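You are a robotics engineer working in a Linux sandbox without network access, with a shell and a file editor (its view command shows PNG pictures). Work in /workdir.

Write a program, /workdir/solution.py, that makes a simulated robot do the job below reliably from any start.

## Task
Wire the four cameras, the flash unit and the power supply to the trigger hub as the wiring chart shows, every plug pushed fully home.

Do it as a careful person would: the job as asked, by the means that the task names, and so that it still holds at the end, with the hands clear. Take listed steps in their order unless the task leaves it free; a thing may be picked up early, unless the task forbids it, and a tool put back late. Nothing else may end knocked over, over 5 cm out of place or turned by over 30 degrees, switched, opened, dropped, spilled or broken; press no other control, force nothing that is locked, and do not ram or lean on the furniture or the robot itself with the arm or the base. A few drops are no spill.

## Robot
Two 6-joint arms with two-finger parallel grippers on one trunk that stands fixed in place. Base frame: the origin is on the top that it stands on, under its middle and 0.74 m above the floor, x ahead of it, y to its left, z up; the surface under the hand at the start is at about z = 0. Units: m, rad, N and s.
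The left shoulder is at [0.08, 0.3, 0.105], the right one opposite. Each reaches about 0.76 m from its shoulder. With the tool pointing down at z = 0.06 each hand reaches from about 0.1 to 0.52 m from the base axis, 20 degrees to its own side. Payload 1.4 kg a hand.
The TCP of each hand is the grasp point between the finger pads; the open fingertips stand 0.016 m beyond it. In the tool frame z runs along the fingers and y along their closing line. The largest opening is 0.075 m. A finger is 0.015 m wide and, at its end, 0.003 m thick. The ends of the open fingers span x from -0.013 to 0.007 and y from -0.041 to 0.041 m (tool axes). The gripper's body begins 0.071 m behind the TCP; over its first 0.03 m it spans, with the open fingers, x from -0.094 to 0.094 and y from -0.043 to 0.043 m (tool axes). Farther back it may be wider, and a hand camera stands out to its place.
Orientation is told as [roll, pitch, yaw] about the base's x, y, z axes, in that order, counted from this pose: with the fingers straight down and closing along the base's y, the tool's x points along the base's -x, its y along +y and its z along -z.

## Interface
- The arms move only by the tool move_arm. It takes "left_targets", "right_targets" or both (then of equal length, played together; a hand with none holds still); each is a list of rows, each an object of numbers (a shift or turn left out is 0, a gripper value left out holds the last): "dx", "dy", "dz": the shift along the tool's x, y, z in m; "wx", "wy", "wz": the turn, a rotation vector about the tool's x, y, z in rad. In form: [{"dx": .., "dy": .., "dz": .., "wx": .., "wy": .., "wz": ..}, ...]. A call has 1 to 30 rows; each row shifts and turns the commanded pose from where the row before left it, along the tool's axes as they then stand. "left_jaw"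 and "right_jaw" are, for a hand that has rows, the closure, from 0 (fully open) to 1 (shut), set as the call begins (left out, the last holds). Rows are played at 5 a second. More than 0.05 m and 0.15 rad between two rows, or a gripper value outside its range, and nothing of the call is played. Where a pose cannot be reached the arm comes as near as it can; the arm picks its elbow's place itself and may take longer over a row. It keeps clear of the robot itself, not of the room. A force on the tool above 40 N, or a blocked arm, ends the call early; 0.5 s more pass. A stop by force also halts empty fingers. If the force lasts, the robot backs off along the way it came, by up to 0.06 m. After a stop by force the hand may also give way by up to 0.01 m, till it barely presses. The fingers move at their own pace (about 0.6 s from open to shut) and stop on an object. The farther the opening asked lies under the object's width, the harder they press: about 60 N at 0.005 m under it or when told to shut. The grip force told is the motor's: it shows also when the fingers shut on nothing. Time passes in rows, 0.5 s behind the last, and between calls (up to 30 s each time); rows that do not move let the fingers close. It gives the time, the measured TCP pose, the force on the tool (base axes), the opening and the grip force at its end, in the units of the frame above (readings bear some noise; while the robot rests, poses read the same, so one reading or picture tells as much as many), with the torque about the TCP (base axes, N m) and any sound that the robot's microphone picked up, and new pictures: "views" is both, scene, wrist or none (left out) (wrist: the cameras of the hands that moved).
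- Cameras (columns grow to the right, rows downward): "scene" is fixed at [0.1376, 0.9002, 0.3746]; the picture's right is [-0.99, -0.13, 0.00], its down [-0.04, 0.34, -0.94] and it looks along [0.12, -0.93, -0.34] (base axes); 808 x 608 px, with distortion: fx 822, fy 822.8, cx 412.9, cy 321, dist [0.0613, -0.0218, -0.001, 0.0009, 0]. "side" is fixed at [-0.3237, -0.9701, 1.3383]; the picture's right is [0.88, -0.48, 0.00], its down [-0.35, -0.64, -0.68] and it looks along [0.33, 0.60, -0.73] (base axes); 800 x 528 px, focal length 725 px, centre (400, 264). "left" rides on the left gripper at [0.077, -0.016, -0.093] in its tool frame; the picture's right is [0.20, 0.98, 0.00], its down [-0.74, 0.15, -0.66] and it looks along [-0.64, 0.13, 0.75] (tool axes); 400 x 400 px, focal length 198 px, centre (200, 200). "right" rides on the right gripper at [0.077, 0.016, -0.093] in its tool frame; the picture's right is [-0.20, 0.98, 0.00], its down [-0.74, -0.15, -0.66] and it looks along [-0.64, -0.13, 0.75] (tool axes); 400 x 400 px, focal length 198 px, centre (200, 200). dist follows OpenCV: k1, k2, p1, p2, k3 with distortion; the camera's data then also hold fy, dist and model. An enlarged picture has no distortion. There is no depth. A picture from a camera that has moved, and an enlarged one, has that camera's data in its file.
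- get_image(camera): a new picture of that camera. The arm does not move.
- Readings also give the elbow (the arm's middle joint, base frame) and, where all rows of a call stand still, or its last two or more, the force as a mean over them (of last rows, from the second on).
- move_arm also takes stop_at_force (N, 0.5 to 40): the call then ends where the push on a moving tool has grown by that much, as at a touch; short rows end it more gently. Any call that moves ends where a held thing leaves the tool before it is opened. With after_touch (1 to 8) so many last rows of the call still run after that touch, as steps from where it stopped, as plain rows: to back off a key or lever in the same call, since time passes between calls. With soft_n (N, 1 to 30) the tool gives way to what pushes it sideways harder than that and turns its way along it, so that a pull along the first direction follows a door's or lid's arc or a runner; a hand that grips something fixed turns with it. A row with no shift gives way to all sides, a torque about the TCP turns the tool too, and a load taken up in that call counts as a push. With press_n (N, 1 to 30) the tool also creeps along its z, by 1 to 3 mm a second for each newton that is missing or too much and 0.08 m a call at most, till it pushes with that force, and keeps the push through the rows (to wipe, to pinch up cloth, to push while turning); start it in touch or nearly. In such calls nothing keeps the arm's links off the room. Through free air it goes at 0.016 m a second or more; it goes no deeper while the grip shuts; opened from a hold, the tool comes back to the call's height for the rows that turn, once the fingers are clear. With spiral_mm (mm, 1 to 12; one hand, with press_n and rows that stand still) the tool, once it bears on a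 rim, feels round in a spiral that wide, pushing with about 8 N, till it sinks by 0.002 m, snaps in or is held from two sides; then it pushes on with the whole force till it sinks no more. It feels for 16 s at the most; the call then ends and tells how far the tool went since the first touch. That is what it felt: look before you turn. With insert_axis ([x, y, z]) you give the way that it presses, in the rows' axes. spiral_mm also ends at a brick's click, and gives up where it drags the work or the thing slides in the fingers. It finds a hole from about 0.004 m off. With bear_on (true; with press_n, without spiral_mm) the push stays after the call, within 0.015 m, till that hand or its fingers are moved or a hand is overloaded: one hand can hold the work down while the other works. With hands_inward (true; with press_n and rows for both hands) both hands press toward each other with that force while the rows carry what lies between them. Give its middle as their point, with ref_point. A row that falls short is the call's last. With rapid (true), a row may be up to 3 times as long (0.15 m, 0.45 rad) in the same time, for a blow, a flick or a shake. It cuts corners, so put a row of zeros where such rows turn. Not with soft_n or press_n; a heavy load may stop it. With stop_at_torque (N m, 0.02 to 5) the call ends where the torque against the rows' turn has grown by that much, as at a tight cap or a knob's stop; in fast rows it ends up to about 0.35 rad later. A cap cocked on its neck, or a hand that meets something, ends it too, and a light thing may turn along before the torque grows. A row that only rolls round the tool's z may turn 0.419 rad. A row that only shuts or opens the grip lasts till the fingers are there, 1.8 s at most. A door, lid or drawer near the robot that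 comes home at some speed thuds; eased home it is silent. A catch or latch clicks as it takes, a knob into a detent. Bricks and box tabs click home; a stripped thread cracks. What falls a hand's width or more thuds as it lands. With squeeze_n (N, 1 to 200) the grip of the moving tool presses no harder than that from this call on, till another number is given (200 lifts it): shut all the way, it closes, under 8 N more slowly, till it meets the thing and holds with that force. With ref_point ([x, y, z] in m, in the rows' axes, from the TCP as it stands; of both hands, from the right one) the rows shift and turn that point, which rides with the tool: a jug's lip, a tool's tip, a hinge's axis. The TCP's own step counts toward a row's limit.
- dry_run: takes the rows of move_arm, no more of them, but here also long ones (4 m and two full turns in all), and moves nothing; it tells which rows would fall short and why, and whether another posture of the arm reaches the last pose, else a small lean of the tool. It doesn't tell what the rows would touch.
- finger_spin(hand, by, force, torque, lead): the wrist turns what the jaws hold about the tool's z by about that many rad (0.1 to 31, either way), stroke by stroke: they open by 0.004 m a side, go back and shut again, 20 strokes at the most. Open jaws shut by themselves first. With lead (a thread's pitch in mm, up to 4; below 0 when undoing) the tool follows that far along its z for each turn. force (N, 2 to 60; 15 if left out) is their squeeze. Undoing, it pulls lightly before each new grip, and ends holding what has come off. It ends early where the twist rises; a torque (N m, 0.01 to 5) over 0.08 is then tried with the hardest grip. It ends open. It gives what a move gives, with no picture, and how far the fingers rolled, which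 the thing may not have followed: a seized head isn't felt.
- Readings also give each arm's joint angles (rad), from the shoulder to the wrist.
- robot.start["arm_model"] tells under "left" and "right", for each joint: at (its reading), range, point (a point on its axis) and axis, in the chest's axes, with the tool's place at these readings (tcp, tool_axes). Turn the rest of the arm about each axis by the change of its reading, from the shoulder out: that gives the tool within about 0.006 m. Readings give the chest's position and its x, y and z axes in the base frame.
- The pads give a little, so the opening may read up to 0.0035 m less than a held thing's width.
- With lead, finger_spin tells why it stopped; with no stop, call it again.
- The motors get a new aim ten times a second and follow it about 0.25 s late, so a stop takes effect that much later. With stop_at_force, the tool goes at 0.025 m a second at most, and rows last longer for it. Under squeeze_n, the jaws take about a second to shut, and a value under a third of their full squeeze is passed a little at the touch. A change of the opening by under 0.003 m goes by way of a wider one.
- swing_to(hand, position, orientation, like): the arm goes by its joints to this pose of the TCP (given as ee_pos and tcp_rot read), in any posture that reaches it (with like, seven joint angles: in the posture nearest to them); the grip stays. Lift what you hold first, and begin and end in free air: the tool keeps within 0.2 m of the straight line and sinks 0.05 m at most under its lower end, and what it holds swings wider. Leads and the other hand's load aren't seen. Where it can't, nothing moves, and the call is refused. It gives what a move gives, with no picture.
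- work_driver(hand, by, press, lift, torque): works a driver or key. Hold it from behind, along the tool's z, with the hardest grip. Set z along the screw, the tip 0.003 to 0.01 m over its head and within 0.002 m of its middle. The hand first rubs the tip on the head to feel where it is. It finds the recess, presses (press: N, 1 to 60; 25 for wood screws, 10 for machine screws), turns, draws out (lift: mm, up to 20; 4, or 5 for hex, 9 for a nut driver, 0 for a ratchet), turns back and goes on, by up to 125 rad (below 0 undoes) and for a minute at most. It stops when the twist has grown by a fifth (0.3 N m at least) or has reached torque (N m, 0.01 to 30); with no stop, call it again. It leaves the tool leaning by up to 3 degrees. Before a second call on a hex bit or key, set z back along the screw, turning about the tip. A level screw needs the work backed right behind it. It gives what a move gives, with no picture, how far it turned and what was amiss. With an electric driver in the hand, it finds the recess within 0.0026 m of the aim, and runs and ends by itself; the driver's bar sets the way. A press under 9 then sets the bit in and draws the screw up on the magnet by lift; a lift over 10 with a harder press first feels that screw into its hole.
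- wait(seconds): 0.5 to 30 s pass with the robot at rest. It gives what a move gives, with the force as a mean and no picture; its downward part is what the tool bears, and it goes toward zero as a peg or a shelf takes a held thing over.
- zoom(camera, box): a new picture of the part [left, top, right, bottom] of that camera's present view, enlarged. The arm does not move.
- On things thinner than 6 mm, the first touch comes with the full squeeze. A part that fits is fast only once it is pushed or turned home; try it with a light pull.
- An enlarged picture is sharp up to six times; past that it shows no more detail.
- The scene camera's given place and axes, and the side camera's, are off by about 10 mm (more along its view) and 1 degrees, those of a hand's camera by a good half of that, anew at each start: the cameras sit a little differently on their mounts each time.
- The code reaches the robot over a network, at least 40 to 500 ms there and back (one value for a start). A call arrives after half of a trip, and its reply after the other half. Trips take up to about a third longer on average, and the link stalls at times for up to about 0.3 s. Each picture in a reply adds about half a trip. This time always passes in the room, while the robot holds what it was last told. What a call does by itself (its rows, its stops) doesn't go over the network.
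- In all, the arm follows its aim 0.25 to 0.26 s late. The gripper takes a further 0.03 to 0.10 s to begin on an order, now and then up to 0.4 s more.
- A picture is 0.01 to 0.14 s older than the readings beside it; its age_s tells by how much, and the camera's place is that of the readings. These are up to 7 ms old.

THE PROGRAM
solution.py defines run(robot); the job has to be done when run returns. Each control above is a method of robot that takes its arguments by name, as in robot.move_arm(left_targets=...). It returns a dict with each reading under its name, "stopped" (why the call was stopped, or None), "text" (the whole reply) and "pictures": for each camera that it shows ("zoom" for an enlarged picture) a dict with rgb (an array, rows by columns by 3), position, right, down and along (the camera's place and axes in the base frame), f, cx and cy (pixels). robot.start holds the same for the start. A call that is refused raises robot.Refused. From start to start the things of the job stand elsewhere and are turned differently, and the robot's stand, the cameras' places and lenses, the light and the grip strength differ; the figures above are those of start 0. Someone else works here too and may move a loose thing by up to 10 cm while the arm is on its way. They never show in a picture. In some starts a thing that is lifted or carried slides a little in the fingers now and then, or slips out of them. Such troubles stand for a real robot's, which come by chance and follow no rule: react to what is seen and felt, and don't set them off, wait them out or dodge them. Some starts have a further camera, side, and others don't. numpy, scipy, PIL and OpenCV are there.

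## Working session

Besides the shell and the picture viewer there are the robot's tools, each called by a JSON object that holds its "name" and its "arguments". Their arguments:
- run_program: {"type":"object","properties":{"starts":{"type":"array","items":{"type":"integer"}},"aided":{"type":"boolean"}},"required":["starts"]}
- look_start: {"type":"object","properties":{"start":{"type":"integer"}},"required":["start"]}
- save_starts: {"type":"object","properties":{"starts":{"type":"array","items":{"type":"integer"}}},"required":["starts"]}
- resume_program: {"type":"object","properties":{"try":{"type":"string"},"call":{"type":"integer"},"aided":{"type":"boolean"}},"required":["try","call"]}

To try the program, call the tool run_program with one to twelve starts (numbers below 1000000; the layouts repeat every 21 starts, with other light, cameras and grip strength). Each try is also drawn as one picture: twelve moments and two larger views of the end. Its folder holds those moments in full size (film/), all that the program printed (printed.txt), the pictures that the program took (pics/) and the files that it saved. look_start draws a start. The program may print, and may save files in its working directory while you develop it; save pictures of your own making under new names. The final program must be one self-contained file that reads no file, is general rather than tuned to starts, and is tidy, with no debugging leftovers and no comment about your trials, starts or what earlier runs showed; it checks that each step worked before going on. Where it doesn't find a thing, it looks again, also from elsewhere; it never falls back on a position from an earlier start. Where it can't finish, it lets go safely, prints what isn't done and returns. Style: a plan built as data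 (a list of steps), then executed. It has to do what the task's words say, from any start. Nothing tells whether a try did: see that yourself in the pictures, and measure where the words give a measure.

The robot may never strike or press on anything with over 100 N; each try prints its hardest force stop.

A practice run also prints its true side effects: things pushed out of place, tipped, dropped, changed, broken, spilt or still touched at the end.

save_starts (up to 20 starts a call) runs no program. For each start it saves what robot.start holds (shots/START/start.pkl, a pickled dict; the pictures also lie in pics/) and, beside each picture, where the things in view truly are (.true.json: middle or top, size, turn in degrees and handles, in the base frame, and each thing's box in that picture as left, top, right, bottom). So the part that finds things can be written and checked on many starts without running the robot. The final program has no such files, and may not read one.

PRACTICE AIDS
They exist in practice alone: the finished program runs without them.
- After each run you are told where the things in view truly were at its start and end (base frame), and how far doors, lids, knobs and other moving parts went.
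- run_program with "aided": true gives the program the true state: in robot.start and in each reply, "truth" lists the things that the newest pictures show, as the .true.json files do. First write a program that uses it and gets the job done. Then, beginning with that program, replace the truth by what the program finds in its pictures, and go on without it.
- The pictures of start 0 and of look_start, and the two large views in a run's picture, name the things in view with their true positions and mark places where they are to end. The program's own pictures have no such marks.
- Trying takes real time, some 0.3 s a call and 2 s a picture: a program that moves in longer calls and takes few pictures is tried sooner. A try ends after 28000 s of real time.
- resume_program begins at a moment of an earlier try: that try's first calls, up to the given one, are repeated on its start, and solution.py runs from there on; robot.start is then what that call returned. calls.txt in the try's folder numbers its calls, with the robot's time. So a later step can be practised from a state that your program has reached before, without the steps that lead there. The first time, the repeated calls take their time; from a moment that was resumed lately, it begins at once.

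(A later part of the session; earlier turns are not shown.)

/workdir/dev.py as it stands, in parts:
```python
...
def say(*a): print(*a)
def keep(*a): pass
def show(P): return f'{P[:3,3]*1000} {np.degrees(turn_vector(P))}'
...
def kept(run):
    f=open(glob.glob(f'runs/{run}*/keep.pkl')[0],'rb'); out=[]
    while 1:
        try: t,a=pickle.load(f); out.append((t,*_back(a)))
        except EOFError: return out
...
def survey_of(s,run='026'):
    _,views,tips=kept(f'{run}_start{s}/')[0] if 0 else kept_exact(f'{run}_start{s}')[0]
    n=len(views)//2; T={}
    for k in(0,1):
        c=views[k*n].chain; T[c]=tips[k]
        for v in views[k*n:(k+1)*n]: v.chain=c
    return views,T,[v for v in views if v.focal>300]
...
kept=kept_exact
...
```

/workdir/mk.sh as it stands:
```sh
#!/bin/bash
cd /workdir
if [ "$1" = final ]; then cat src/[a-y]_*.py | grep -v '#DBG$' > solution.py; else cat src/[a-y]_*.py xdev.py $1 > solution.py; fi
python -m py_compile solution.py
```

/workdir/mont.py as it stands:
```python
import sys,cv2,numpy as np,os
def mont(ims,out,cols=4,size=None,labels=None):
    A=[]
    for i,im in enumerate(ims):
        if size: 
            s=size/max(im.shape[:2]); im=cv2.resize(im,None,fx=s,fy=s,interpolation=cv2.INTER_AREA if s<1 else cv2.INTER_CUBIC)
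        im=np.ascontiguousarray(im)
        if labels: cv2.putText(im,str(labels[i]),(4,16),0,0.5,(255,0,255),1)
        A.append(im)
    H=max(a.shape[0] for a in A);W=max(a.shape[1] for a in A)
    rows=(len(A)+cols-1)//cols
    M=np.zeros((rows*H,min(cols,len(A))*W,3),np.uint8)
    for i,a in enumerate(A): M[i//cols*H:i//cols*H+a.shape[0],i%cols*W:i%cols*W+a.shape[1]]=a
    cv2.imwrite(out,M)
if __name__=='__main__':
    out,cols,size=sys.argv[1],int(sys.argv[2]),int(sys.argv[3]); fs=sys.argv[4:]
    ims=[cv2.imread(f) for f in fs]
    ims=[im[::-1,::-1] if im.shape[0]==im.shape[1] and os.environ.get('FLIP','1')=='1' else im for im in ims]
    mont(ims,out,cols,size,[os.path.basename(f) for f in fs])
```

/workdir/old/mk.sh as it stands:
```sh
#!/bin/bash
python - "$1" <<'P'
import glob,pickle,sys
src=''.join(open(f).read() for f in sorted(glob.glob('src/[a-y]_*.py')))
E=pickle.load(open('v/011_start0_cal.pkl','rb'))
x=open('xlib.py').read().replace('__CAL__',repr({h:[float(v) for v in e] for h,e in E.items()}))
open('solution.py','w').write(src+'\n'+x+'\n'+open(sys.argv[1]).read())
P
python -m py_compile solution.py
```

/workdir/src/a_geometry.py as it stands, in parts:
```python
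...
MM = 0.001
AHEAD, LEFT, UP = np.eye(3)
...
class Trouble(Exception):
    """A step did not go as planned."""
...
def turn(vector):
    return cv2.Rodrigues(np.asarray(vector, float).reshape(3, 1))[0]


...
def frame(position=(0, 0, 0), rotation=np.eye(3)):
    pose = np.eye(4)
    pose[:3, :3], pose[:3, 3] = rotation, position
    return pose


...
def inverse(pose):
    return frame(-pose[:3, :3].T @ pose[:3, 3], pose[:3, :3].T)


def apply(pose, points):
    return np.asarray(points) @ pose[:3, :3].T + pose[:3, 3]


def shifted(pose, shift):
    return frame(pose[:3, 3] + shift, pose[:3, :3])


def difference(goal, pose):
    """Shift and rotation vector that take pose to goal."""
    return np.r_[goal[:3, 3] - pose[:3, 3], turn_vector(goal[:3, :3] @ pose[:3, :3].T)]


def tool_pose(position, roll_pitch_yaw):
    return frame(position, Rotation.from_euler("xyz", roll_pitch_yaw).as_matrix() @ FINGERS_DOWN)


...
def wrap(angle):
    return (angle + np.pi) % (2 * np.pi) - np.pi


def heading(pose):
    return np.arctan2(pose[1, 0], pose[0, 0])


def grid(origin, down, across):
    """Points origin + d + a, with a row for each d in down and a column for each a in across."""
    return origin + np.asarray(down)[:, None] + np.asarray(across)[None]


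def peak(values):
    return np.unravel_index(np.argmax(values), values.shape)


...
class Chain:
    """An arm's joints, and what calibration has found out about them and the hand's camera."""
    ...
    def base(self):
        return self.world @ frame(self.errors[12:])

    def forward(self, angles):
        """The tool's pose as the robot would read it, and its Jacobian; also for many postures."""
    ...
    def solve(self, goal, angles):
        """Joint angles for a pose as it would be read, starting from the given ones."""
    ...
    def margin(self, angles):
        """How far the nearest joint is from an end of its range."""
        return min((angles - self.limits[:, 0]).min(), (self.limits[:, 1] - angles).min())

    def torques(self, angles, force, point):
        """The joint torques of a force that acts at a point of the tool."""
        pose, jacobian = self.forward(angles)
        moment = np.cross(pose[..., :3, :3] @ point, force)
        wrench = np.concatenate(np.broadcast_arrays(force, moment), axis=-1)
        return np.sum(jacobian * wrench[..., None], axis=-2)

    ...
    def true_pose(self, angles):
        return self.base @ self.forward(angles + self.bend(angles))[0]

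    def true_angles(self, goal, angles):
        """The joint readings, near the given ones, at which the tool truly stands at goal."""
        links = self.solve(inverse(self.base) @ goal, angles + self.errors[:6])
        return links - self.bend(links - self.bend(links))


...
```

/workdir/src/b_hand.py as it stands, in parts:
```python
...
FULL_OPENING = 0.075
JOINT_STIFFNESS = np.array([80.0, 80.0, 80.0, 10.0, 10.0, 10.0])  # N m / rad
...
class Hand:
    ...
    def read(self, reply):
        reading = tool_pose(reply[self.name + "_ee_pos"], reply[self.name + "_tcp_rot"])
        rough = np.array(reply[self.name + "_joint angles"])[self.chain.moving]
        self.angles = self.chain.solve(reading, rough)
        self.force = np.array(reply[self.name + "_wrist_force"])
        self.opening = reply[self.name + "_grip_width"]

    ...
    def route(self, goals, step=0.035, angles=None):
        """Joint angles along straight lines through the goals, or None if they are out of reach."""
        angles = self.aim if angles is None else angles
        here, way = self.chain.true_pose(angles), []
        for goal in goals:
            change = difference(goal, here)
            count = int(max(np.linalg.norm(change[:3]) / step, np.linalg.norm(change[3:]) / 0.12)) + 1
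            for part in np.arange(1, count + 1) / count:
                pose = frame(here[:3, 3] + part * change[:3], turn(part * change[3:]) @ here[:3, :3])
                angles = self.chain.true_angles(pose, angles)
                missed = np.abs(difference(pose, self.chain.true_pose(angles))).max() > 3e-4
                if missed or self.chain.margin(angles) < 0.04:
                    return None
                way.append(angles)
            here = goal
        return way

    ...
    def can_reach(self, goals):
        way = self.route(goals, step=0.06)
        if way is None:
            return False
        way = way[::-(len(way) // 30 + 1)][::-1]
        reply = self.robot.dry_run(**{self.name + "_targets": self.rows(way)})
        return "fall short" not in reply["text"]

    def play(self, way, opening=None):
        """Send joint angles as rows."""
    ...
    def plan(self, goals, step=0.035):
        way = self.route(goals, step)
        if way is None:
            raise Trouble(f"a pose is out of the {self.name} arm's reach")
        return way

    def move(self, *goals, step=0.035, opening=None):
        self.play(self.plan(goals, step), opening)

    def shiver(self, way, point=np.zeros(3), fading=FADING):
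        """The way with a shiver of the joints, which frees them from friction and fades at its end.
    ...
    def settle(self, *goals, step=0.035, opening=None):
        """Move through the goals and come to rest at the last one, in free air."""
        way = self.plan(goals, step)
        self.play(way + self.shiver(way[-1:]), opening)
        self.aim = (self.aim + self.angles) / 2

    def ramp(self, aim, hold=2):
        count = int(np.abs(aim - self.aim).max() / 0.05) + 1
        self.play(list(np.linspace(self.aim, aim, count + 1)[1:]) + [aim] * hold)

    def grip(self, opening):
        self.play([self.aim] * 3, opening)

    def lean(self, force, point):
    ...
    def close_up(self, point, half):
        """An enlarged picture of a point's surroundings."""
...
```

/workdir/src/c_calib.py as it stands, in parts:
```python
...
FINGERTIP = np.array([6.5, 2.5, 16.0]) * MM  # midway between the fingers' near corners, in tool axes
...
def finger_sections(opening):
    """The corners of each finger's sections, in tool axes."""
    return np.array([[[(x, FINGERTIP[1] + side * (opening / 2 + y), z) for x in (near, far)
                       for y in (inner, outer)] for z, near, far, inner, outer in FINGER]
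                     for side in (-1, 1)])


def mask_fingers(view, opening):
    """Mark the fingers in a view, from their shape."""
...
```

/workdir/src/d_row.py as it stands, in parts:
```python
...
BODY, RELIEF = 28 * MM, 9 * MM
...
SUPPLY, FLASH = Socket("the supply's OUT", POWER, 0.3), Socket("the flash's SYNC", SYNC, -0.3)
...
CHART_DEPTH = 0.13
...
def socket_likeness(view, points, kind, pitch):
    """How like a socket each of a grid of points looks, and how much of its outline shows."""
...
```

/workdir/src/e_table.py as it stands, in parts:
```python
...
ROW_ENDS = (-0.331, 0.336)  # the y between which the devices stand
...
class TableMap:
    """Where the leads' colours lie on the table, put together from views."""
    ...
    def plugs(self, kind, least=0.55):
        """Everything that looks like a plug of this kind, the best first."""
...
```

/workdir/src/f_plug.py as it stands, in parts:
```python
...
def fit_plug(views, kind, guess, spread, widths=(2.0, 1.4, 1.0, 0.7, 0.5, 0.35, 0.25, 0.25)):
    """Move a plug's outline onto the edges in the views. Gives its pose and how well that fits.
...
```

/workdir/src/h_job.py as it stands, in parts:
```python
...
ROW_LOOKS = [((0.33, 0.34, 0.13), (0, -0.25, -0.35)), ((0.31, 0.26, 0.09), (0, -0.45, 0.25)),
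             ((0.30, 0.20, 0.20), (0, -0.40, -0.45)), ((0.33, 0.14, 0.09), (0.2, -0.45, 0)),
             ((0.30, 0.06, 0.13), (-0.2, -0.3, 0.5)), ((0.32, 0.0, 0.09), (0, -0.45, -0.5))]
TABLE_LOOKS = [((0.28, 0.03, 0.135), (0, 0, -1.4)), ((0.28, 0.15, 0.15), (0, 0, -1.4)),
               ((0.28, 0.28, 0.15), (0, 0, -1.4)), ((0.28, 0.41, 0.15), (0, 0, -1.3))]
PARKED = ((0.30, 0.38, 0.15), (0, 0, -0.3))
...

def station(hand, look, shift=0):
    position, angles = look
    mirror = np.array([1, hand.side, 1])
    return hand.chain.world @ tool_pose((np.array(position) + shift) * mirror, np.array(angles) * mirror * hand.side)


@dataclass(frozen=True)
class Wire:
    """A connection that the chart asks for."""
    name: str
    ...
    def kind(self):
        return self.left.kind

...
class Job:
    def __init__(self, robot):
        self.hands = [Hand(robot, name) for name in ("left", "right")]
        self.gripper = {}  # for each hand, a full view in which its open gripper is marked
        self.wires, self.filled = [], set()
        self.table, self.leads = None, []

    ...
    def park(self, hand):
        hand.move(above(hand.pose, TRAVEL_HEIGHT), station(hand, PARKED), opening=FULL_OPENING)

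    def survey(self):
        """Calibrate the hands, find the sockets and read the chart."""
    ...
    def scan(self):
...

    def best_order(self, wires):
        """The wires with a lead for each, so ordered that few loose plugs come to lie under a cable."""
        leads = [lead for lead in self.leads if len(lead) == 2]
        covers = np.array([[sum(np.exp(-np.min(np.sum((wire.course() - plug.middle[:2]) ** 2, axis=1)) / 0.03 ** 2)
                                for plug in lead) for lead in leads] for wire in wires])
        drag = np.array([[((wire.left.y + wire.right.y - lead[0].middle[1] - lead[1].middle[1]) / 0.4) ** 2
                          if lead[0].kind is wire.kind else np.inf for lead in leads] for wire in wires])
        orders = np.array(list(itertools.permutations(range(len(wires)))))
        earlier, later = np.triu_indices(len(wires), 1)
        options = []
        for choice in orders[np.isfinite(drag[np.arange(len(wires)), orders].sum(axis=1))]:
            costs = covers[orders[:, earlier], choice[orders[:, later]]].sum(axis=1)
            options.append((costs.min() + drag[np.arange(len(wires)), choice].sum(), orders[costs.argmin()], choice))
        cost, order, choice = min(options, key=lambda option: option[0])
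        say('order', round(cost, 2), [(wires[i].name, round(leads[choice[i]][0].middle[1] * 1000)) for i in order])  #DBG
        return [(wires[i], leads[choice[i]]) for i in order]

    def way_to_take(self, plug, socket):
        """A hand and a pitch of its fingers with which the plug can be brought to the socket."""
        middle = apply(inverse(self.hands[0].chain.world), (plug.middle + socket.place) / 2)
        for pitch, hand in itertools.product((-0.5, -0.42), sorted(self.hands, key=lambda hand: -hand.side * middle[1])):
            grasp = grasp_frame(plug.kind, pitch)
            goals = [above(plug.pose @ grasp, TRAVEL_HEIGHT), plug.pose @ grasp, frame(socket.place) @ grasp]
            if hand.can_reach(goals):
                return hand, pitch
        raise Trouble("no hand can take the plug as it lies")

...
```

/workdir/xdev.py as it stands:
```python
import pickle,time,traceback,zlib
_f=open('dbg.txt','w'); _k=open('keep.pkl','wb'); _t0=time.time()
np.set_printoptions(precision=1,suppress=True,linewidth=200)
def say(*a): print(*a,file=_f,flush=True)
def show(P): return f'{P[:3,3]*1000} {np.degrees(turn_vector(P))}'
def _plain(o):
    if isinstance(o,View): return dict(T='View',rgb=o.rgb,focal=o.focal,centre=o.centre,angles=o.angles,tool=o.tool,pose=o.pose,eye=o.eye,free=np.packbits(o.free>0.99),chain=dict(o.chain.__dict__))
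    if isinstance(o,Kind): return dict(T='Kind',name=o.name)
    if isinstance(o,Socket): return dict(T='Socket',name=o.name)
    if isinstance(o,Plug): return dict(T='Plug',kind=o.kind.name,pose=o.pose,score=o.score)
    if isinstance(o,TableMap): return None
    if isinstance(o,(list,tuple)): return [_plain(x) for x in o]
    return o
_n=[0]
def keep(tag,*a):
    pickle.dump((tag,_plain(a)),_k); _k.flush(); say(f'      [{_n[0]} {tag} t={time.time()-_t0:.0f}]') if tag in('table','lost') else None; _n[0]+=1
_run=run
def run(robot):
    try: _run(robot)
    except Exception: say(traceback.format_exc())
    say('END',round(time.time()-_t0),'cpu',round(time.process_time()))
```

```bash
cd /workdir && sed -n '/PLACE data/,$p' runs/025_start0/dbg.txt | cut -c1-100 | grep -v -E "held|table|leads|pairing" | awk 'NR<=16 || NR>=33'; grep "line up" runs/025_start0/dbg.txt | tr -d '[]' | awk '{n++; y+=$4*$4; z+=$5*$5} END{print n, sqrt(y/n), sqrt(z/n)}'
```

```text
PLACE data [ -68.8 -230.     5.5] -> camera 4 from the left right -0.5
   hover [0.8 1.7 1.4] [-1.2 -2.7 -0.1] z 6.9 0.49 1.0
   down [6.4 1.  1.6] [ 0.2 -1.7  0.1] z 5.6 0.76 [0.5 0.5 1. ]
   down [4.1 0.6 1. ] [ 0.4 -1.5 -0.1] z 5.5 0.75 [0.2 0.2 0. ]
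   down [3.2 0.8 0.9] [ 0.5 -1.4 -0.2] z 5.7 0.75 [1.1 0.6 0.6]
   closed 15.7 [3.1 1.1 0.6]
   socket [0.  1.1 0. ] 0.69 1.0
  try 0 0 0
   line up [-1.2 -0.2 -0.4]
   touch [ 4.5 -1.5  0.2] [0.8 0.1 0.7] False
     F 6 [ 5.7 -2.1  1. ] [-4.4  0.4 -3.2] False
     F 9 [ 7.  -2.4  1.6] [-5.3  0.8 -2.3] False
     F 12 [ 8.6 -2.7  1.8] [-9.5  0.  -3.5] False
      the right arm stopped: stopped in row 3 (right hand): the arm was blocked; the commanded pose 
     unloaded [ 5.6 -1.8  0. ] [-3.1  0.6  0. ] False
     pulled [ 4.3 -0.2 -0.3] [ 2.   1.2 -0.2]
     F 6 [ 5.5 -2.4 -0.3] [-2.2  0.2 -1.1] False
     F 9 [ 6.9 -2.5  0.1] [-9.1 -2.6 -3.6] False
     F 12 [ 9.2 -3.   0.5] [-10.9  -1.2  -3.9] False
      the right arm stopped: stopped in row 3 (right hand): the arm was blocked; the commanded pose 
     unloaded [ 5.1 -2.3 -1.1] [-1.3  0.4  1.4] False
     pulled [ 3.8 -0.7 -1.3] [3.5 2.3 1.6]
  try 3 0 -1.6
   line up [ 4.9 -1.6 -0.5]
   line up [ 1.8 -0.3  0.2]
   touch [ 4.9 -1.3  2.4] [0.5 0.6 0.7] False
     F 6 [ 5.9 -2.   2.6] [-5.3 -0.7 -0.7] False
     F 9 [ 7.1 -2.2  3.1] [-8.1 -0.9 -2.7] False
     F 12 [ 9.3 -2.8  3.7] [-8.6  0.2  0. ] False
     F 14 [10.4 -2.8  3.7] [-13.   -1.4  -2.6] False
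      the right arm stopped: stopped in row 3 (right hand): the arm was blocked; the commanded pose 
     unloaded [11.1 -1.7  2.4] [-2.8  0.2 -0.4] True
     pulled [10.  -1.   1.4] [2.6 1.  0. ]
PLACE data [ -88.8 -162.5    5.5] -> CAM 3 right -0.5
   hover [ 4.3 -0.3  0.2] [-0.2  1.  -3.3] z 5.7 0.57 0.99
   down [ 2.5 -1.   1. ] [ 1.  -1.5  0.3] z 5.6 0.7 [0.8 0.1 0.1]
   down [ 1.3 -0.3  0.9] [ 1.2 -1.1  0.1] z 5.6 0.69 [ 0.8 -0.6  0.3]
   closed 15.5 [ 2.8  1.2 -0.8]
   socket [ 0.   1.1 -0.3] 0.68 1.0
  try 0 0 0
   line up [ 0.6 -0.7 -1.2]
   line up [-0.4 -1.7 -1.8]
   line up [ 0.9 -0.1  0.2]
   touch [ 4.5 -2.2  0.4] [-4.5 -4.1 -2.2] False
     F 6 [ 6.  -3.1  1. ] [-4.5 -0.2 -1.9] False
     F 9 [ 8.  -3.5  1.4] [-6.2  1.9  0.4] False
     F 12 [10.2 -4.4  1.6] [-10.7  -1.5  -1.9] False
     F 14 [10.8 -4.9  1.9] [-10.4   0.1  -2.2] False
     F 16 [15.7 -5.2  2. ] [-13.5  -2.7  -2.5] True
     unloaded [12.1 -2.4  0.7] [-2.6 -0.2 -1.9] True
     pulled [8.4 1.6 0.3] [ 2.3  1.2 -1.2]
END 895 cpu 52
47 0.92541 1.70998
```

```bash
cd /workdir && cat > u15.py <<'EOF'
exec(open('dev.py').read())
K=kept('025_start0'); np.set_printoptions(precision=1)
last=None
for i,k in enumerate(K):
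    if k[0]=='socket' and k[2] is not last:
        v,s,p=k[1:]; last=s; c=v.chain; held=inverse(v.tool)@K[i-1][3]
        q=c.true_angles(frame(s.place+(0.006-s.kind.tip)*AHEAD)@inverse(held),v.angles); pt=apply(held,s.kind.tip*AHEAD)
        n=c.torques(q+c.errors[:6],c.base[:3,:3].T@AHEAD,pt)/JOINT_STIFFNESS
        print(s.name,'q',q.round(2).tolist(),'n',n*1000)
        for F in(12,14,16,20):
            d=difference(c.forward(q+F*n)[0],c.forward(q)[0]); print('  ',F,d[:3]*1000,round(np.linalg.norm(d[:3])*1000,1),round(np.linalg.norm(d[3:]),3))
EOF
python u15.py; grep -n -i "block" runs/025_start0/printed.txt runs/025_start0/calls.txt | head -3; cat runs/025_start0/printed.txt | head
```

```text
FLASH q [0.7, 0.29, 1.76, 0.62, 1.9, 0.65] n [ -3.1  -0.5  -2.9 -18.7  10.8   0.2]
   12 [65.   4.6 42.5] 77.8 0.306
   14 [74.9  4.2 51. ] 90.7 0.358
   16 [84.4  3.5 59.9] 103.6 0.409
   20 [102.5   1.1  78.6] 129.2 0.512
POWER q [0.5, 0.16, 1.94, 0.56, 1.84, 0.46] n [ -2.   -0.6  -3.4 -21.3   7.2  -0.2]
   12 [68.6 -8.8 46.5] 83.4 0.32
   14 [78.9 -9.4 56.2] 97.3 0.374
   16 [88.7 -9.7 66.2] 111.1 0.427
   20 [107.1  -9.5  87.7] 138.8 0.534
camera 4 from the left q [0.36, 0.06, 2.04, 0.5, 1.75, 0.34] n [ -1.4  -0.6  -3.7 -22.7   5.8   0.2]
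   12 [70.3  6.1 53.4] 88.5 0.335
   14 [80.5  6.3 64.4] 103.3 0.391
   16 [90.3  6.3 75.8] 118.1 0.447
   20 [108.1   5.7 100.2] 147.5 0.559
CAM 3 q [0.82, 0.54, 1.38, 0.8, 1.93, 0.78] n [ -4.1  -0.4  -2.3 -16.7  12.6   0.2]
   12 [67.1 -1.2 36. ] 76.1 0.296
   14 [77.5 -2.6 43.2] 88.8 0.346
   16 [87.7 -4.3 50.8] 101.4 0.395
   20 [107.1  -8.9  66.8] 126.6 0.495
```

```bash
cd /workdir && grep -A14 "PLACE power" runs/025_start1/dbg.txt | cut -c1-150 | head -40; grep -E "^  File|^    [a-z]" runs/025_start1/dbg.txt | tail -16 | cut -c1-150; python - <<'EOF'
import os; os.chdir('/workdir'); exec(open('dev.py').read())
st=pickle.load(open('shots/0/start.pkl','rb')); c=Chain(st,'left'); print(c.limits.T, c.points, c.axes,sep='\n')
np.set_printoptions(precision=2)
for z in(0.012,0.06,0.11):
  print('z',z)
  for pitch in(-0.3,-0.5,-0.7,-0.9):
    ok=[]
    for x in np.arange(0.16,0.5,0.01):
        q=c.home
        for t in np.linspace(0.1,1,10): q=c.solve(tool_pose([0.4+(x-0.4)*t,0.3,0.11+(z-0.11)*t],[0,pitch*t,0]),q)
        if c.margin(q)>0.04: ok.append(x)
    print('  ',pitch,np.round(ok[:1]+ok[-1:],2))
EOF
```

```text
  File "solution.py", line 1271, in _run
    job.connect(w, min([l for l in job.leads if l[0].kind is w.kind and len(l)==2],key=lambda l:l[0].middle[1]))
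  File "solution.py", line 1230, in connect
    self.place(lead[first], sockets[first])
  File "solution.py", line 1219, in place
    worker.plug_in(socket)
  File "solution.py", line 1031, in plug_in
    raise Trouble(f"the plug did not go into {socket.name}")
  File "solution.py", line 1262, in run
    try: _run(robot)
  File "solution.py", line 1275, in _run
    job.scan()
  File "solution.py", line 1143, in scan
    hand.play(hand.plan([above(hand.pose, TRAVEL_HEIGHT), look]), FULL_OPENING)
  File "solution.py", line 293, in plan
    raise Trouble(f"a pose is out of the {self.name} arm's reach")
[[-2.58 -1.54  0.03 -1.54  0.03 -2.06]
 [ 3.02  2.06  3.05  1.54  3.11  2.06]]
[[0.06 0.3  0.06]
 [0.08 0.3  0.1 ]
 [0.19 0.3  0.34]
 [0.44 0.3  0.36]
 [0.48 0.3  0.28]
 [0.44 0.3  0.25]]
[[ 0.    0.   -1.  ]
 [ 0.01  1.    0.  ]
 [ 0.01  1.    0.  ]
 [ 0.01  1.    0.  ]
 [ 1.   -0.01 -0.02]
 [ 0.02  0.01  1.  ]]
z 0.012
   -0.3 [0.16 0.49]
   -0.5 [0.16 0.49]
   -0.7 [0.17 0.49]
   -0.9 [0.27 0.49]
z 0.06
   -0.3 [0.16 0.49]
   -0.5 [0.16 0.49]
   -0.7 [0.16 0.49]
   -0.9 [0.2  0.49]
z 0.11
   -0.3 [0.16 0.49]
   -0.5 [0.16 0.49]
   -0.7 [0.16 0.49]
   -0.9 [0.17 0.49]
```

```bash
cd /workdir && python - <<'EOF'
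p='src/b_hand.py'; s=open(p).read()
s=s.replace('''        self.aim = (self.aim + self.angles) / 2
''','''        off = np.linalg.norm(self.chain.true_pose(self.aim)[:3, 3] - self.pose[:3, 3])
        self.aim = self.aim + np.clip(off / 0.003, 0.35, 0.9) * (self.angles - self.aim)
''')
open(p,'w').write(s)
EOF
cat > src/g_work.py <<'EOF'
# ---------------------------------------------------------------- handling a plug

TRAVEL_HEIGHT, CARRY_HEIGHT, AISLE = 0.11, 0.085, -0.05
FINGER_ROOM = 12 * MM  # by how much the fingers open wider than a plug
FLEX = 0.28 * MM  # what the arm yields for each newton of push, unseen by its readings
SEARCH = [(0, 0), (0, 0), (0, -1.5), (0, 1.5), (1.5, 0), (-1.5, 0), (0, 0), (1.6, 1.6), (-1.6, -1.6),
          (-1.6, 1.6), (1.6, -1.6), (0, 3), (0, -3), (3, 0), (-3, 0)]  # mm left and up
FIXTURES = [((0, ROW_ENDS[0], -1), (0.09, ROW_ENDS[1], 0.085)),
            ((-0.002, ROW_ENDS[0], -1), (0.09, FLASH.y + 0.035, 0.13)),
            ((CHART_DEPTH - 0.03, -0.26, -1), (0.3, 0.26, 0.4))]


@dataclass(frozen=True)
class Grasp:
    """A way to hold a plug. The fingers lean forward, which keeps them off the devices."""
    pitch: float
    back: float  # how far behind the body's front the fingers' near corners take hold
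    yaw: float = 0.0

    @property
    def on_cable(self):
        return self.back > BODY + RELIEF

    def tool(self, kind):
        """The tool's frame in the plug's."""
        corner = (-self.back, 0, -kind.height / 2 + 1.2 * MM)
        return tool_pose(corner, (0, self.pitch, self.yaw)) @ frame(-FINGERTIP)


PLUGGING_GRASPS = [Grasp(-0.5, 0.026), Grasp(-0.42, 0.026)]
MOVING_GRASPS = [Grasp(-0.5, 0.026), Grasp(-0.25, 0.022), Grasp(0, 0.02), Grasp(0, 0.008, np.pi),
                 Grasp(-0.4, 0.003, np.pi), Grasp(-0.5, 0.05), Grasp(-0.25, 0.05)]


def clearance(tool, opening, filled):
    """How far the gripper stays from the devices and the plugs that are in."""
    sections = finger_sections(opening)
    fingers = np.linspace(sections[:, :-1], sections[:, 1:], 8).reshape(-1, 3)
    body = list(itertools.product(np.linspace(-0.094, 0.094, 9), np.linspace(-0.043, 0.043, 5), [-0.071]))
    points = apply(tool, np.r_[fingers, body])
    boxes = FIXTURES + [(s.place - (0.045, 0.009, 0.007), s.place + (0, 0.009, 0.007)) for s in filled]
    return min(np.maximum(low - points, points - high).max(axis=1).min() for low, high in boxes)


def above(pose, height):
    return shifted(pose, max(height - pose[2, 3], 0) * UP)


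def path(start, goal, height):
    """Poses that lead up, along in front of the devices, and down to the goal."""
    ends = above(start, height), above(goal, height)
    aisle = [shifted(end, min(AISLE - end[0, 3], 0) * AHEAD) for end in ends]
    return [ends[0], *aisle, ends[1], goal]


def level(pose):
    return frame(pose[:3, 3], turn(heading(pose) * UP))


class Worker:
    """A hand that takes plugs from the table and pushes them home."""

    def __init__(self, hand):
        self.hand = hand
        self.kind = None
        self.held = None  # the held plug's frame in the tool's
        self.depth = 0.0  # the x at which this hand has felt the devices' faces

    def look(self, point, half=42):
        return mask_fingers(self.hand.close_up(point, half), self.hand.opening)

    # ------------------------------------------------------------ taking

    def find_below(self, plug):
        """The pose of a plug that should lie under the hand."""
        view, middle = self.look(plug.middle, 50), plug.middle[:2]
        found = TableMap([view], middle - 0.045, middle + 0.045, 0.8 * MM, 0.007).plugs(plug.kind, 0.45)
        near = [other for other in found if np.linalg.norm(other.middle - plug.middle) < 0.015
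                and abs(wrap(heading(other.pose) - heading(plug.pose))) < 0.5]
        if not near:
            keep('lost', view, plug.kind, plug.pose)  #DBG
            raise Trouble("the plug is no longer where it was seen")
        pose, fit = fit_plug([view], plug.kind, near[0].pose, (0.003, 0.003, 0.0015, 0.1, 0.04, 0.1))
        say('   hover', show(inverse(plug.pose) @ pose), 'z', round(pose[2, 3] * 1000, 1), round(fit, 2), round(near[0].score, 2)); keep('hover', view, plug.kind, pose)  #DBG
        return pose

    def take(self, plug, grasp):
        """Close the fingers on a loose plug."""
        hand, kind, tool = self.hand, plug.kind, grasp.tool(plug.kind)
        hover = shifted(plug.pose @ tool, 0.03 * UP)
        hand.settle(*path(hand.pose, hover, TRAVEL_HEIGHT), opening=kind.width + FINGER_ROOM)
        pose = self.find_below(plug)
        for _ in range(3):
            hand.settle(level(pose) @ tool, step=0.015)
            view = self.look(apply(pose, -BODY / 2 * AHEAD))
            pose, fit = fit_plug([view], kind, pose, (0.002, 0.002, 0.0015, 0.1, 0.04, 0.06))
            off = (inverse(level(pose)) @ hand.pose @ inverse(tool))[:3, 3]
            say('   down', off * 1000, 'z', round(pose[2, 3] * 1000, 1), round(fit, 2), hand.force); keep('down', view, kind, pose)  #DBG
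            if np.linalg.norm(off) < 0.0025:
                break
        self.kind, self.held = kind, inverse(tool) @ frame(-off * (1, 0, 1))
        hand.grip(0)
        say('   closed', round(hand.opening * 1000, 1), hand.force)  #DBG
        if hand.opening < 0.002:
            raise Trouble("the fingers closed on nothing")

    def check_grip(self):
        if abs(self.hand.opening - self.kind.width + 1.2 * MM) > 1.2 * MM:
            raise Trouble("the fingers do not hold the plug alone by its sides")

    def measure_held(self, view=None):
        """Find out how the plug sits in the fingers."""
        self.check_grip()
        view = view or self.look(apply(self.hand.pose @ self.held, -BODY / 2 * AHEAD))
        pose, fit = fit_plug([view], self.kind, view.tool @ self.held, (0.002, 0.0004, 0.002, 0.015, 0.05, 0.01))
        say('   held', show(inverse(view.tool @ self.held) @ pose), round(fit, 2)); keep('held', view, self.kind, pose)  #DBG
        self.held = inverse(view.tool) @ pose

    def carry(self, pose):
        """Bring the held plug to a pose."""
        self.hand.move(*path(self.hand.pose, pose @ inverse(self.held), CARRY_HEIGHT), step=0.025)

    def let_go(self):
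        hand, self.held = self.hand, None
        hand.grip(hand.opening + FINGER_ROOM)
        back = shifted(hand.pose, -0.03 * hand.pose[:3, 2])
        hand.move(back, above(back, TRAVEL_HEIGHT), step=0.02)

    # ------------------------------------------------------------ plugging in

    def tool_at(self, tip):
        """The tool's pose at which the held plug points straight at the row with its tip there."""
        return frame(tip - self.kind.tip * AHEAD) @ inverse(self.held)

    @property
    def tip(self):
        return apply(self.hand.pose @ self.held, self.kind.tip * AHEAD)

    def sight(self, socket):
        """Look at a socket over the held plug. Gives the eye's place and the ray, 1 long in x."""
        hand, place = self.hand, socket.place + self.depth * AHEAD
        eye = (inverse(self.held) @ hand.chain.mount)[:3, 3] - self.kind.tip * AHEAD
        over = np.array([-0.010 - self.kind.tip, 0, 0.015]) - eye
        hand.settle(self.tool_at(place - eye - over * (0.012 - eye[0]) / over[0]), step=0.02)
        view = self.look(apply(hand.pose @ self.held, -0.004 * AHEAD), 36)
        self.measure_held(view)
        pitch = 0.1 * MM
        steps = np.arange(-140, 141) * pitch
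        points = grid(socket.place, np.outer(steps, UP), np.outer(steps, LEFT))
        likeness, shown = socket_likeness(view, points, socket.kind, pitch)
        best = peak(likeness * np.exp(-np.sum((points - socket.place) ** 2, axis=2) / 0.009 ** 2))
        say('   socket', (points[best] - socket.place) * 1000, round(float(likeness[best]), 2), round(float(shown[best]), 2)); keep('socket', view, socket, points[best])  #DBG
        ray = (points[best] if likeness[best] > 0.3 else socket.place) - view.eye
        return view.eye, ray / ray[0]

    def line_up(self, tip):
        for _ in range(3):
            self.hand.settle(self.tool_at(tip), step=0.005)
            say('   line up', (self.tip - tip) * 1000)  #DBG
            if np.linalg.norm((self.tip - tip)[1:]) < 1.0 * MM:
                break

    def push(self, place):
        """Push the plug at this place of the face. Tells whether it snapped home."""
        hand, point = self.hand, apply(self.held, self.kind.tip * AHEAD)
        self.line_up(place - 0.005 * AHEAD)
        newton = hand.lean(AHEAD, point)
        way = hand.plan([self.tool_at(place + 0.0015 * AHEAD)], step=0.0013)

        def lean(*forces):
            hand.play([way[-1] + force * newton for force in forces])
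            say('     F', forces, (self.tip - place) * 1000, hand.force, hand.snapped)  #DBG
            return self.tip[0]

        hand.snapped = False
        hand.play(hand.shiver(way + [way[-1] + force * newton for force in np.linspace(0.5, 2.5, 5)], point))
        say('   touch', (self.tip - place) * 1000, hand.force, hand.snapped)  #DBG
        light, firm = lean(4, 6, 6), lean(8, 10, 12, 12)
        if firm - light < 6 * FLEX + 0.6 * MM:
            self.depth = light - 6 * FLEX
        else:
            for force in (17, 20, 23, 26):
                if hand.snapped:
                    break
                try:
                    lean(*np.linspace(12, force, 4)[1:], force, *np.linspace(force, 12, 4))
                except Trouble as trouble:
                    say('     ', trouble)  #DBG
                    break
        hand.ramp(hand.angles + 2 * newton)
        say('     unloaded', (self.tip - place) * 1000, hand.force, hand.snapped)  #DBG
        if hand.snapped:
            hand.ramp(hand.angles)
            return True
        for pull in (0, 4, 8):
            hand.ramp(way[0] - pull * newton)
            if self.tip[0] < self.depth - 0.001:
                break
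        return False

    def plug_in(self, socket):
        self.measure_held()
        self.carry(frame(socket.place - (self.kind.tip + 0.03) * AHEAD))
        self.measure_held()
        for number, (left, up) in enumerate(SEARCH):
            if number % 3 == 0:
                eye, ray = self.sight(socket)
            say('  try', number, left, up, 'depth', round(self.depth * 1000, 1))  #DBG
            if self.push(eye + ray * (self.depth - eye[0]) + (0, left * MM, up * MM)):
                say('  HOME', socket.name, 'after', number + 1)  #DBG
                return
        raise Trouble(f"the plug did not go into {socket.name}")


EOF
python - <<'EOF'
p='/workdir/src/b_hand.py'; s=open(p).read()
s=s.replace("        self.play([self.aim] * 3, opening)\n","        self.play([self.aim] * 7, opening)\n")
open(p,'w').write(s)
p='/workdir/src/h_job.py'; s=open(p).read()
a=s.index('def station('); b=s.index('@dataclass(frozen=True)\nclass Wire')
s=s[:a]+'''def station(hand, look, shift=0):
    """The true pose of a hand that is sent to a look."""
    position, angles = look
    mirror = np.array([1, hand.side, 1])
    pose = tool_pose((np.array(position) + shift) * mirror, np.array(angles) * mirror * hand.side)
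    return hand.chain.true_pose(hand.chain.solve(pose, hand.chain.home))


'''+s[b:]
s=s.replace('''        self.gripper = {}''','''        self.workers = [Worker(hand) for hand in self.hands]
        self.gripper = {}''')
s=s.replace("hand.move(above(hand.pose, TRAVEL_HEIGHT), station(hand, PARKED), opening=FULL_OPENING)","hand.move(above(hand.pose, TRAVEL_HEIGHT), station(hand, PARKED), opening=FULL_OPENING)")
a=s.index('    def way_to_take(')
s=s[:a]+'''    def ways(self, plug, goal, grasps):
        """Each hand and grasp with which the plug can be taken and brought to the goal."""
        middle = apply(inverse(self.hands[0].chain.world), (plug.middle + goal[:3, 3]) / 2)
        workers = sorted(self.workers, key=lambda worker: -worker.hand.side * middle[1])
        for grasp, worker in itertools.product(grasps, workers):
            hand, tool = worker.hand, grasp.tool(plug.kind)
            start = plug.pose @ tool
            if (clearance(start, plug.kind.width + FINGER_ROOM, self.filled) > 0.002
                    and hand.can_reach(path(hand.pose, start, TRAVEL_HEIGHT) + path(start, goal @ tool, CARRY_HEIGHT))):
                yield worker, grasp

    # ------------------------------------------------------------ doing

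    def place(self, plug, socket):
        worker, grasp = next(self.ways(plug, frame(socket.place), PLUGGING_GRASPS), (None, None))
        if worker is None:
            raise Trouble("no hand can take the plug as it lies")
        say('PLACE', plug.kind.name, plug.middle * 1000, round(np.degrees(heading(plug.pose))), '->', socket.name, worker.hand.name, grasp.pitch)  #DBG
        try:
            worker.take(plug, grasp)
            worker.plug_in(socket)
            self.filled.add(socket)
        except Trouble:
            if worker.held is not None and worker.hand.pose[2, 3] > 0.03 and worker.hand.opening > 0.003:
                worker.carry(plug.pose)
            raise
        finally:
            worker.let_go()
            self.park(worker.hand)

    def connect(self, wire, wires, attempt):
        sockets = [socket for socket in (wire.left, wire.right) if socket not in self.filled]
        if len(sockets) == 2:
            lead = dict(self.best_order(wires, True))[wire]
            outward = (wire.left.y - lead[0].middle[1], lead[1].middle[1] - wire.right.y)
            first = (int(np.argmin([abs(way - 0.06) + max(-way, 0) for way in outward])) + attempt) % 2
            self.place(lead[first], sockets[first])
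        else:
            self.place(next(lead[0] for lead in self.leads if len(lead) == 1 and lead[0].kind is wire.kind), sockets[0])


def run(robot):
    job = Job(robot)
    job.survey()
    wires = [wire for wire, _ in job.best_order(job.wires)]
    for k, wire in enumerate(wires):
        for end in range(2):
            for attempt in range(3):
                count = len(job.filled)
                try:
                    job.connect(wire, wires[k:], attempt)
                except Trouble as trouble:
                    say('TROUBLE', trouble)  #DBG
                job.scan()
                if len(job.filled) > count:
                    break
            else:
                return
'''
s=s.replace("    def best_order(self, wires):","    def best_order(self, wires, fixed=False):")
s=s.replace("""            costs = covers[orders[:, earlier], choice[orders[:, later]]].sum(axis=1)
""","""            costs = covers[orders[:, earlier], choice[orders[:, later]]].sum(axis=1)[:1 if fixed else None]
""")
open(p,'w').write(s)
EOF
./mk.sh; python - <<'EOF'
import os; os.chdir('/workdir'); exec(open('dev.py').read())
views,T,close=survey_of(0)
class H: pass
for c,side in zip(T,(1,-1)):
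    h=H(); h.chain=c; h.side=side
    for l in ROW_LOOKS+TABLE_LOOKS+[PARKED]:
        p,a=l; m=np.array([1,side,1]); P=tool_pose(np.array(p)*m,np.array(a)*m*side); q=c.solve(P,c.home); print(round(c.margin(q),2),round(np.abs(difference(P,c.forward(q)[0])).max(),4),end=' | ')
    print()
EOF
```

```text
0.4 0.0 | 0.74 0.0 | 0.3 0.0 | 0.6 0.0 | 0.49 0.0 | 0.76 0.0 | 0.07 0.0 | 0.12 0.0 | 0.11 0.0 | 0.11 0.0 | 0.12 0.0 | 
0.4 0.0 | 0.74 0.0 | 0.3 0.0 | 0.6 0.0 | 0.49 0.0 | 0.76 0.0 | 0.07 0.0 | 0.12 0.0 | 0.11 0.0 | 0.11 0.0 | 0.12 0.0 | 
```

```bash
cd /workdir && sed -i 's/self.chain.margin(angles) < 0.04/self.chain.margin(angles) < 0.02/' src/b_hand.py && sed -i 's/((0.28, 0.03, 0.135), (0, 0, -1.4))/((0.28, 0.03, 0.13), (0, 0, -1.4))/' src/h_job.py && ./mk.sh
```

```text
(no output)
```

{"name": "run_program", "arguments": {"starts": [0,1,2]}}

```text
start 0: the program ran to its end; ended at 511 s after 297 calls; force stops 0; side effects: none; picture: runs/027_start0/film.png
truly, at the start (base frame, m): power lead middle [0.245, 0.35, 0.003]; power plug middle [0.329, 0.421, 0.006], turned -68.0 degrees; power plug middle [0.355, 0.358, 0.006], turned -68.0 degrees; sync lead middle [0.253, -0.32, 0.003]; sync plug middle [0.356, -0.275, 0.006], turned -84.0 degrees; sync plug middle [0.362, -0.343, 0.006], turned -84.0 degrees; data lead middle [0.176, 0.259, 0.003]; data plug middle [0.284, 0.237, 0.006], turned -120.0 degrees; data plug middle [0.25, 0.178, 0.006], turned -120.0 degrees; data lead middle [0.216, 0.138, 0.003]; data plug middle [0.327, 0.121, 0.006], turned -122.0 degrees; data plug middle [0.291, 0.063, 0.006], turned -122.0 degrees; data lead middle [0.279, 0.052, 0.003]; data plug middle [0.387, 0.037, 0.006], turned -116.0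 degrees; data plug middle [0.358, -0.024, 0.006], turned -116.0 degrees; data lead middle [0.256, -0.184, 0.003]
truly, at the end (base frame, m): power lead middle [0.245, 0.35, 0.003]; power plug middle [0.329, 0.421, 0.006], turned -68.0 degrees; power plug middle [0.355, 0.358, 0.006], turned -68.0 degrees; sync lead middle [0.253, -0.32, 0.003]; sync plug middle [0.356, -0.275, 0.006], turned -84.0 degrees; sync plug middle [0.362, -0.343, 0.006], turned -84.0 degrees; data lead middle [0.176, 0.259, 0.003]; data plug middle [0.284, 0.237, 0.006], turned -120.0 degrees; data plug middle [0.25, 0.178, 0.006], turned -120.0 degrees; data lead middle [0.218, 0.104, 0.003]; data plug middle [0.327, 0.121, 0.006], turned -121.0 degrees; data plug middle [0.287, -0.01, 0.006], turned -139.0 degrees; data lead middle [0.31, -0.047, 0.014]; data plug middle [0.395, 0.037, 0.006], turned -78.0 degrees; data plug middle [0.421, -0.125, 0.05], turned -91.0 degrees; data lead middle [0.329, -0.084, 0.031]

start 1: the program ran to its end; ended at 677 s after 397 calls; force stops 0; side effects: none; picture: runs/027_start1/film.png
truly, at the start (base frame, m): power lead middle [0.277, 0.259, 0.004]; power plug middle [0.384, 0.283, 0.006], turned -95.0 degrees; power plug middle [0.377, 0.216, 0.006], turned -95.0 degrees; sync lead middle [0.196, -0.233, 0.003]; sync plug middle [0.307, -0.251, 0.006], turned -117.0 degrees; sync plug middle [0.276, -0.312, 0.006], turned -117.0 degrees; data lead middle [0.211, 0.23, 0.003]; data plug middle [0.319, 0.252, 0.006], turned -97.0 degrees; data plug middle [0.311, 0.185, 0.006], turned -97.0 degrees; data lead middle [0.285, 0.14, 0.003]; data plug middle [0.399, 0.138, 0.006], turned -116.0 degrees; data plug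 middle [0.369, 0.077, 0.006], turned -116.0 degrees; data lead middle [0.224, -0.013, 0.005]; data plug middle [0.334, 0.017, 0.006], turned -94.0 degrees; data plug middle [0.322, -0.049, 0.006], turned -91.0 degrees; data lead middle [0.198, -0.104, 0.004]
truly, at the end (base frame, m): power lead middle [0.277, 0.248, 0.005]; power plug middle [0.384, 0.283, 0.006], turned -91.0 degrees; power plug middle [0.378, 0.214, 0.006], turned -89.0 degrees; sync lead middle [0.196, -0.233, 0.003]; sync plug middle [0.307, -0.251, 0.006], turned -117.0 degrees; sync plug middle [0.276, -0.312, 0.006], turned -117.0 degrees; data lead middle [0.325, 0.184, 0.026]; data plug middle [0.421, 0.268, 0.049], turned -90.0 degrees; data plug middle [0.42, 0.1, 0.05], turned -90.0 degrees; data lead middle [0.286, 0.142, 0.003]; data plug middle [0.399, 0.137, 0.006], turned -116.0 degrees; data plug middle [0.369, 0.077, 0.006], turned -117.0 degrees; data lead middle [0.33, -0.084, 0.031]; data plug middle [0.421, 0.02, 0.05], turned -90.0 degrees; data plug middle [0.421, -0.188, 0.05], turned -90.0 degrees; data lead middle [0.321, -0.072, 0.025]

start 2: the program ran to its end; ended at 424 s after 237 calls; force stops 0; side effects: none; picture: runs/027_start2/film.png
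truly, at the start (base frame, m): power lead middle [0.273, 0.405, 0.003]; power plug middle [0.382, 0.396, 0.006], turned -113.0 degrees; power plug middle [0.355, 0.334, 0.006], turned -113.0 degrees; sync lead middle [0.305, -0.397, 0.003]; sync plug middle [0.366, -0.304, 0.006], turned -51.0 degrees; sync plug middle [0.409, -0.357, 0.006], turned -51.0 degrees; data lead middle [0.231, 0.227, 0.003]; data plug middle [0.328, 0.278, 0.006], turned -80.0 degrees; data plug middle [0.34, 0.211, 0.006], turned -80.0 degrees; data lead middle [0.266, 0.056, 0.003]; data plug middle [0.347, 0.131, 0.006], turned -65.0 degrees; data plug middle [0.375, 0.069, 0.006], turned -65.0 degrees; data lead middle [0.241, -0.06, 0.003]; data plug middle [0.331, 0.001, 0.006], turned -74.0 degrees; data plug middle [0.35, -0.064, 0.006], turned -74.0 degrees; data lead middle [0.213, -0.195, 0.003]
truly, at the end (base frame, m): power lead middle [0.273, 0.405, 0.003]; power plug middle [0.382, 0.396, 0.006], turned -113.0 degrees; power plug middle [0.355, 0.334, 0.006], turned -113.0 degrees; sync lead middle [0.305, -0.397, 0.003]; sync plug middle [0.366, -0.304, 0.006], turned -51.0 degrees; sync plug middle [0.409, -0.357, 0.006], turned -51.0 degrees; data lead middle [0.324, 0.183, 0.028]; data plug middle [0.421, 0.267, 0.049], turned -89.0 degrees; data plug middle [0.421, 0.1, 0.049], turned -90.0 degrees; data lead middle [0.303, 0.163, 0.014]; data plug middle [0.421, 0.205, 0.05], turned -90.0 degrees; data plug middle [0.38, 0.074, 0.006], turned -114.0 degrees; data lead middle [0.241, -0.06, 0.003]; data plug middle [0.331, 0.001, 0.006], turned -74.0 degrees; data plug middle [0.35, -0.064, 0.006], turned -74.0 degrees; data lead middle [0.213, -0.195, 0.003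]
```

```bash
cd /workdir; cat > sm.sh <<'EOF'
#!/bin/bash
for d in runs/$1_start*; do echo "== $d"; grep -E "^PLACE|HOME|TROUBLE|Error|Trouble|END|stopped|RELAY|NOT" $d/dbg.txt | cut -c1-110 | awk '/HOME/{printf " -> %s\n",$NF; o=0; next} {if(o)printf "\n"; printf "%s",$0; o=1} END{print ""}'; done
EOF
chmod +x sm.sh; ./sm.sh 027
```

```text
== runs/027_start0
PLACE data [ -70.  -230.     5.5] 15 -> camera 4 from the left right -0.5
TROUBLE the right arm stopped: stopped in row 4 (right hand): the arm was blocked; the commanded pose is now t
PLACE data [ -88.8 -165.     5.5] 15 -> CAM 3 right -0.5 -> 1
PLACE data [ -60.  -223.8    5.5] -45 -> camera 4 from the left right -0.5 -> 1
PLACE data [-77.5 -66.3   5.5] -25 -> camera 3 from the left right -0.5
      the right arm stopped: stopped in row 8 (right hand): the arm was blocked; the commanded pose is now the
      the right arm stopped: stopped in row 8 (right hand): the arm was blocked; the commanded pose is now the -> 3
TROUBLE no hand can take the plug as it lies
TROUBLE no hand can take the plug as it lies
TROUBLE no hand can take the plug as it lies
END 509 cpu 44
== runs/027_start1
PLACE data [-131.3 -168.8    5.5] -30 -> CAM 4 right -0.5 -> 1
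TROUBLE no hand can take the plug as it lies
PLACE data [-160.  -226.3    5.5] -60 -> camera 3 from the left right -0.5 -> 1
PLACE data [-101.3  -26.3    5.5] -5 -> CAM 3 left -0.5 -> 1
PLACE data [ -98.8 -111.3    5.5] -20 -> camera 4 from the left right -0.5
      the right arm stopped: stopped in row 8 (right hand): the arm was blocked; the commanded pose is now the -> 2
PLACE data [-125.   138.7    5.5] -15 -> CAM 1 left -0.5 -> 1
PLACE data [-108.8  211.2    5.5] 35 -> camera 1 from the left left -0.5
      the left arm stopped: stopped in row 8 (left hand): the arm was blocked; the commanded pose is now the m
      the left arm stopped: stopped in row 8 (left hand): the arm was blocked; the commanded pose is now the m -> 2
TROUBLE no hand can take the plug as it lies
TROUBLE no hand can take the plug as it lies
TROUBLE no hand can take the plug as it lies
END 663 cpu 49
== runs/027_start2
PLACE data [-93.8 170.    5.5] 10 -> CAM 1 left -0.5 -> 1
PLACE data [-100.   232.5    5.5] 50 -> camera 1 from the left left -0.5
      the left arm stopped: stopped in row 8 (left hand): the arm was blocked; the commanded pose is now the m -> 1
PLACE data [-86.3  90.    5.5] 25 -> camera 2 from the left left -0.5
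      the left arm stopped: stopped in row 8 (left hand): the arm was blocked; the commanded pose is now the m -> 1
TROUBLE no hand can take the plug as it lies
TROUBLE no hand can take the plug as it lies
TROUBLE no hand can take the plug as it lies
END 382 cpu 39
```

```bash
cd /workdir; grep -E "^PLACE|try|touch| F |unloaded|stopped" runs/027_start0/dbg.txt | sed 's/np.float64//g' | sed -E 's/F \(.*, \(?([0-9.]+)\)?, \(?([0-9.]+)\)?, \(?([0-9.]+)\)?, \(?([0-9.]+)\)?, \(?([0-9.]+)\)?\)/P \1/' | cut -c1-100 | head -60
```

```text
PLACE data [ -70.  -230.     5.5] 15 -> camera 4 from the left right -0.5
  try 0 0 0 depth 0.0
   touch [ 3.8 -0.5  0.4] [ 0.2 -0.1 -0.6] False
     F (4, 6, 6) [ 5.2 -1.4  0.7] [-6.6 -1.9 -3.8] False
TROUBLE the right arm stopped: stopped in row 4 (right hand): the arm was blocked; the commanded pos
PLACE data [ -88.8 -165.     5.5] 15 -> CAM 3 right -0.5
  try 0 0 0 depth 0.0
   touch [ 4.8 -1.8  0.9] [-3.1 -1.7 -0.4] False
     F (4, 6, 6) [ 6.1 -2.7  1.3] [-4.4  0.2 -0.5] False
     F (8, 10, 12, 12) [ 9.9 -4.1  1.6] [-11.2  -1.3  -1.9] False
     P 17 [14.3 -4.2  2.1] [-10.5  -2.6  -3.5] True
     unloaded [12.  -2.5  0.9] [-1.7  1.2 -0.2] True
PLACE data [ -60.  -223.8    5.5] -45 -> camera 4 from the left right -0.5
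  try 0 0 0 depth 0.0
   touch [ 4.6 -0.9  0.4] [-3.1  0.9 -1.4] False
     F (4, 6, 6) [ 6.2 -1.8  1.1] [-3.2 -1.1 -0.9] False
     F (8, 10, 12, 12) [ 9.3 -2.4  1.8] [-10.9  -0.1  -2.1] False
     P 17 [14.2 -2.1  2.1] [-14.8  -2.6  -8. ] True
     unloaded [11.8 -1.1  0.5] [ 1.8  0.5 -0.4] True
PLACE data [-77.5 -66.3   5.5] -25 -> camera 3 from the left right -0.5
  try 0 0 0 depth 0.0
   touch [ 4.3 -1.1  0.3] [-3.5 -2.  -1.6] False
     F (4, 6, 6) [ 5.9 -2.   1. ] [-2.4  0.8 -1.8] False
     F (8, 10, 12, 12) [ 9.5 -3.4  1.4] [-11.5  -1.   -3.7] False
      the right arm stopped: stopped in row 8 (right hand): the arm was blocked; the commanded pose 
     unloaded [ 7.9 -2.2 -0.2] [-0.7  0.6  0. ] False
  try 1 0 0 depth 0.0
   touch [ 4.5 -1.4  0.3] [-0.3 -0.3  0.1] False
     F (4, 6, 6) [ 6.1 -2.2  1.2] [ 1.1  2.6 -0.7] False
     F (8, 10, 12, 12) [ 9.6 -3.5  1.5] [-10.2  -0.1  -3.3] False
      the right arm stopped: stopped in row 8 (right hand): the arm was blocked; the commanded pose 
     unloaded [ 8.1 -2.   0.1] [-3.6 -0.5 -0.3] False
  try 2 0 -1.5 depth 0.0
   touch [ 4.9 -1.4  1.6] [-2.1 -0.9 -1.3] False
     F (4, 6, 6) [ 6.4 -2.1  2.1] [-2.5 -0.3  0.4] False
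     F (8, 10, 12, 12) [ 9.9 -3.4  3.3] [-8.1 -0.5 -3.3] False
     P 17 [14.3 -3.5  3. ] [-7.   1.6 -1.8] True
     unloaded [12.4 -2.3  1.8] [-2.4 -0.3 -0.1] True
```

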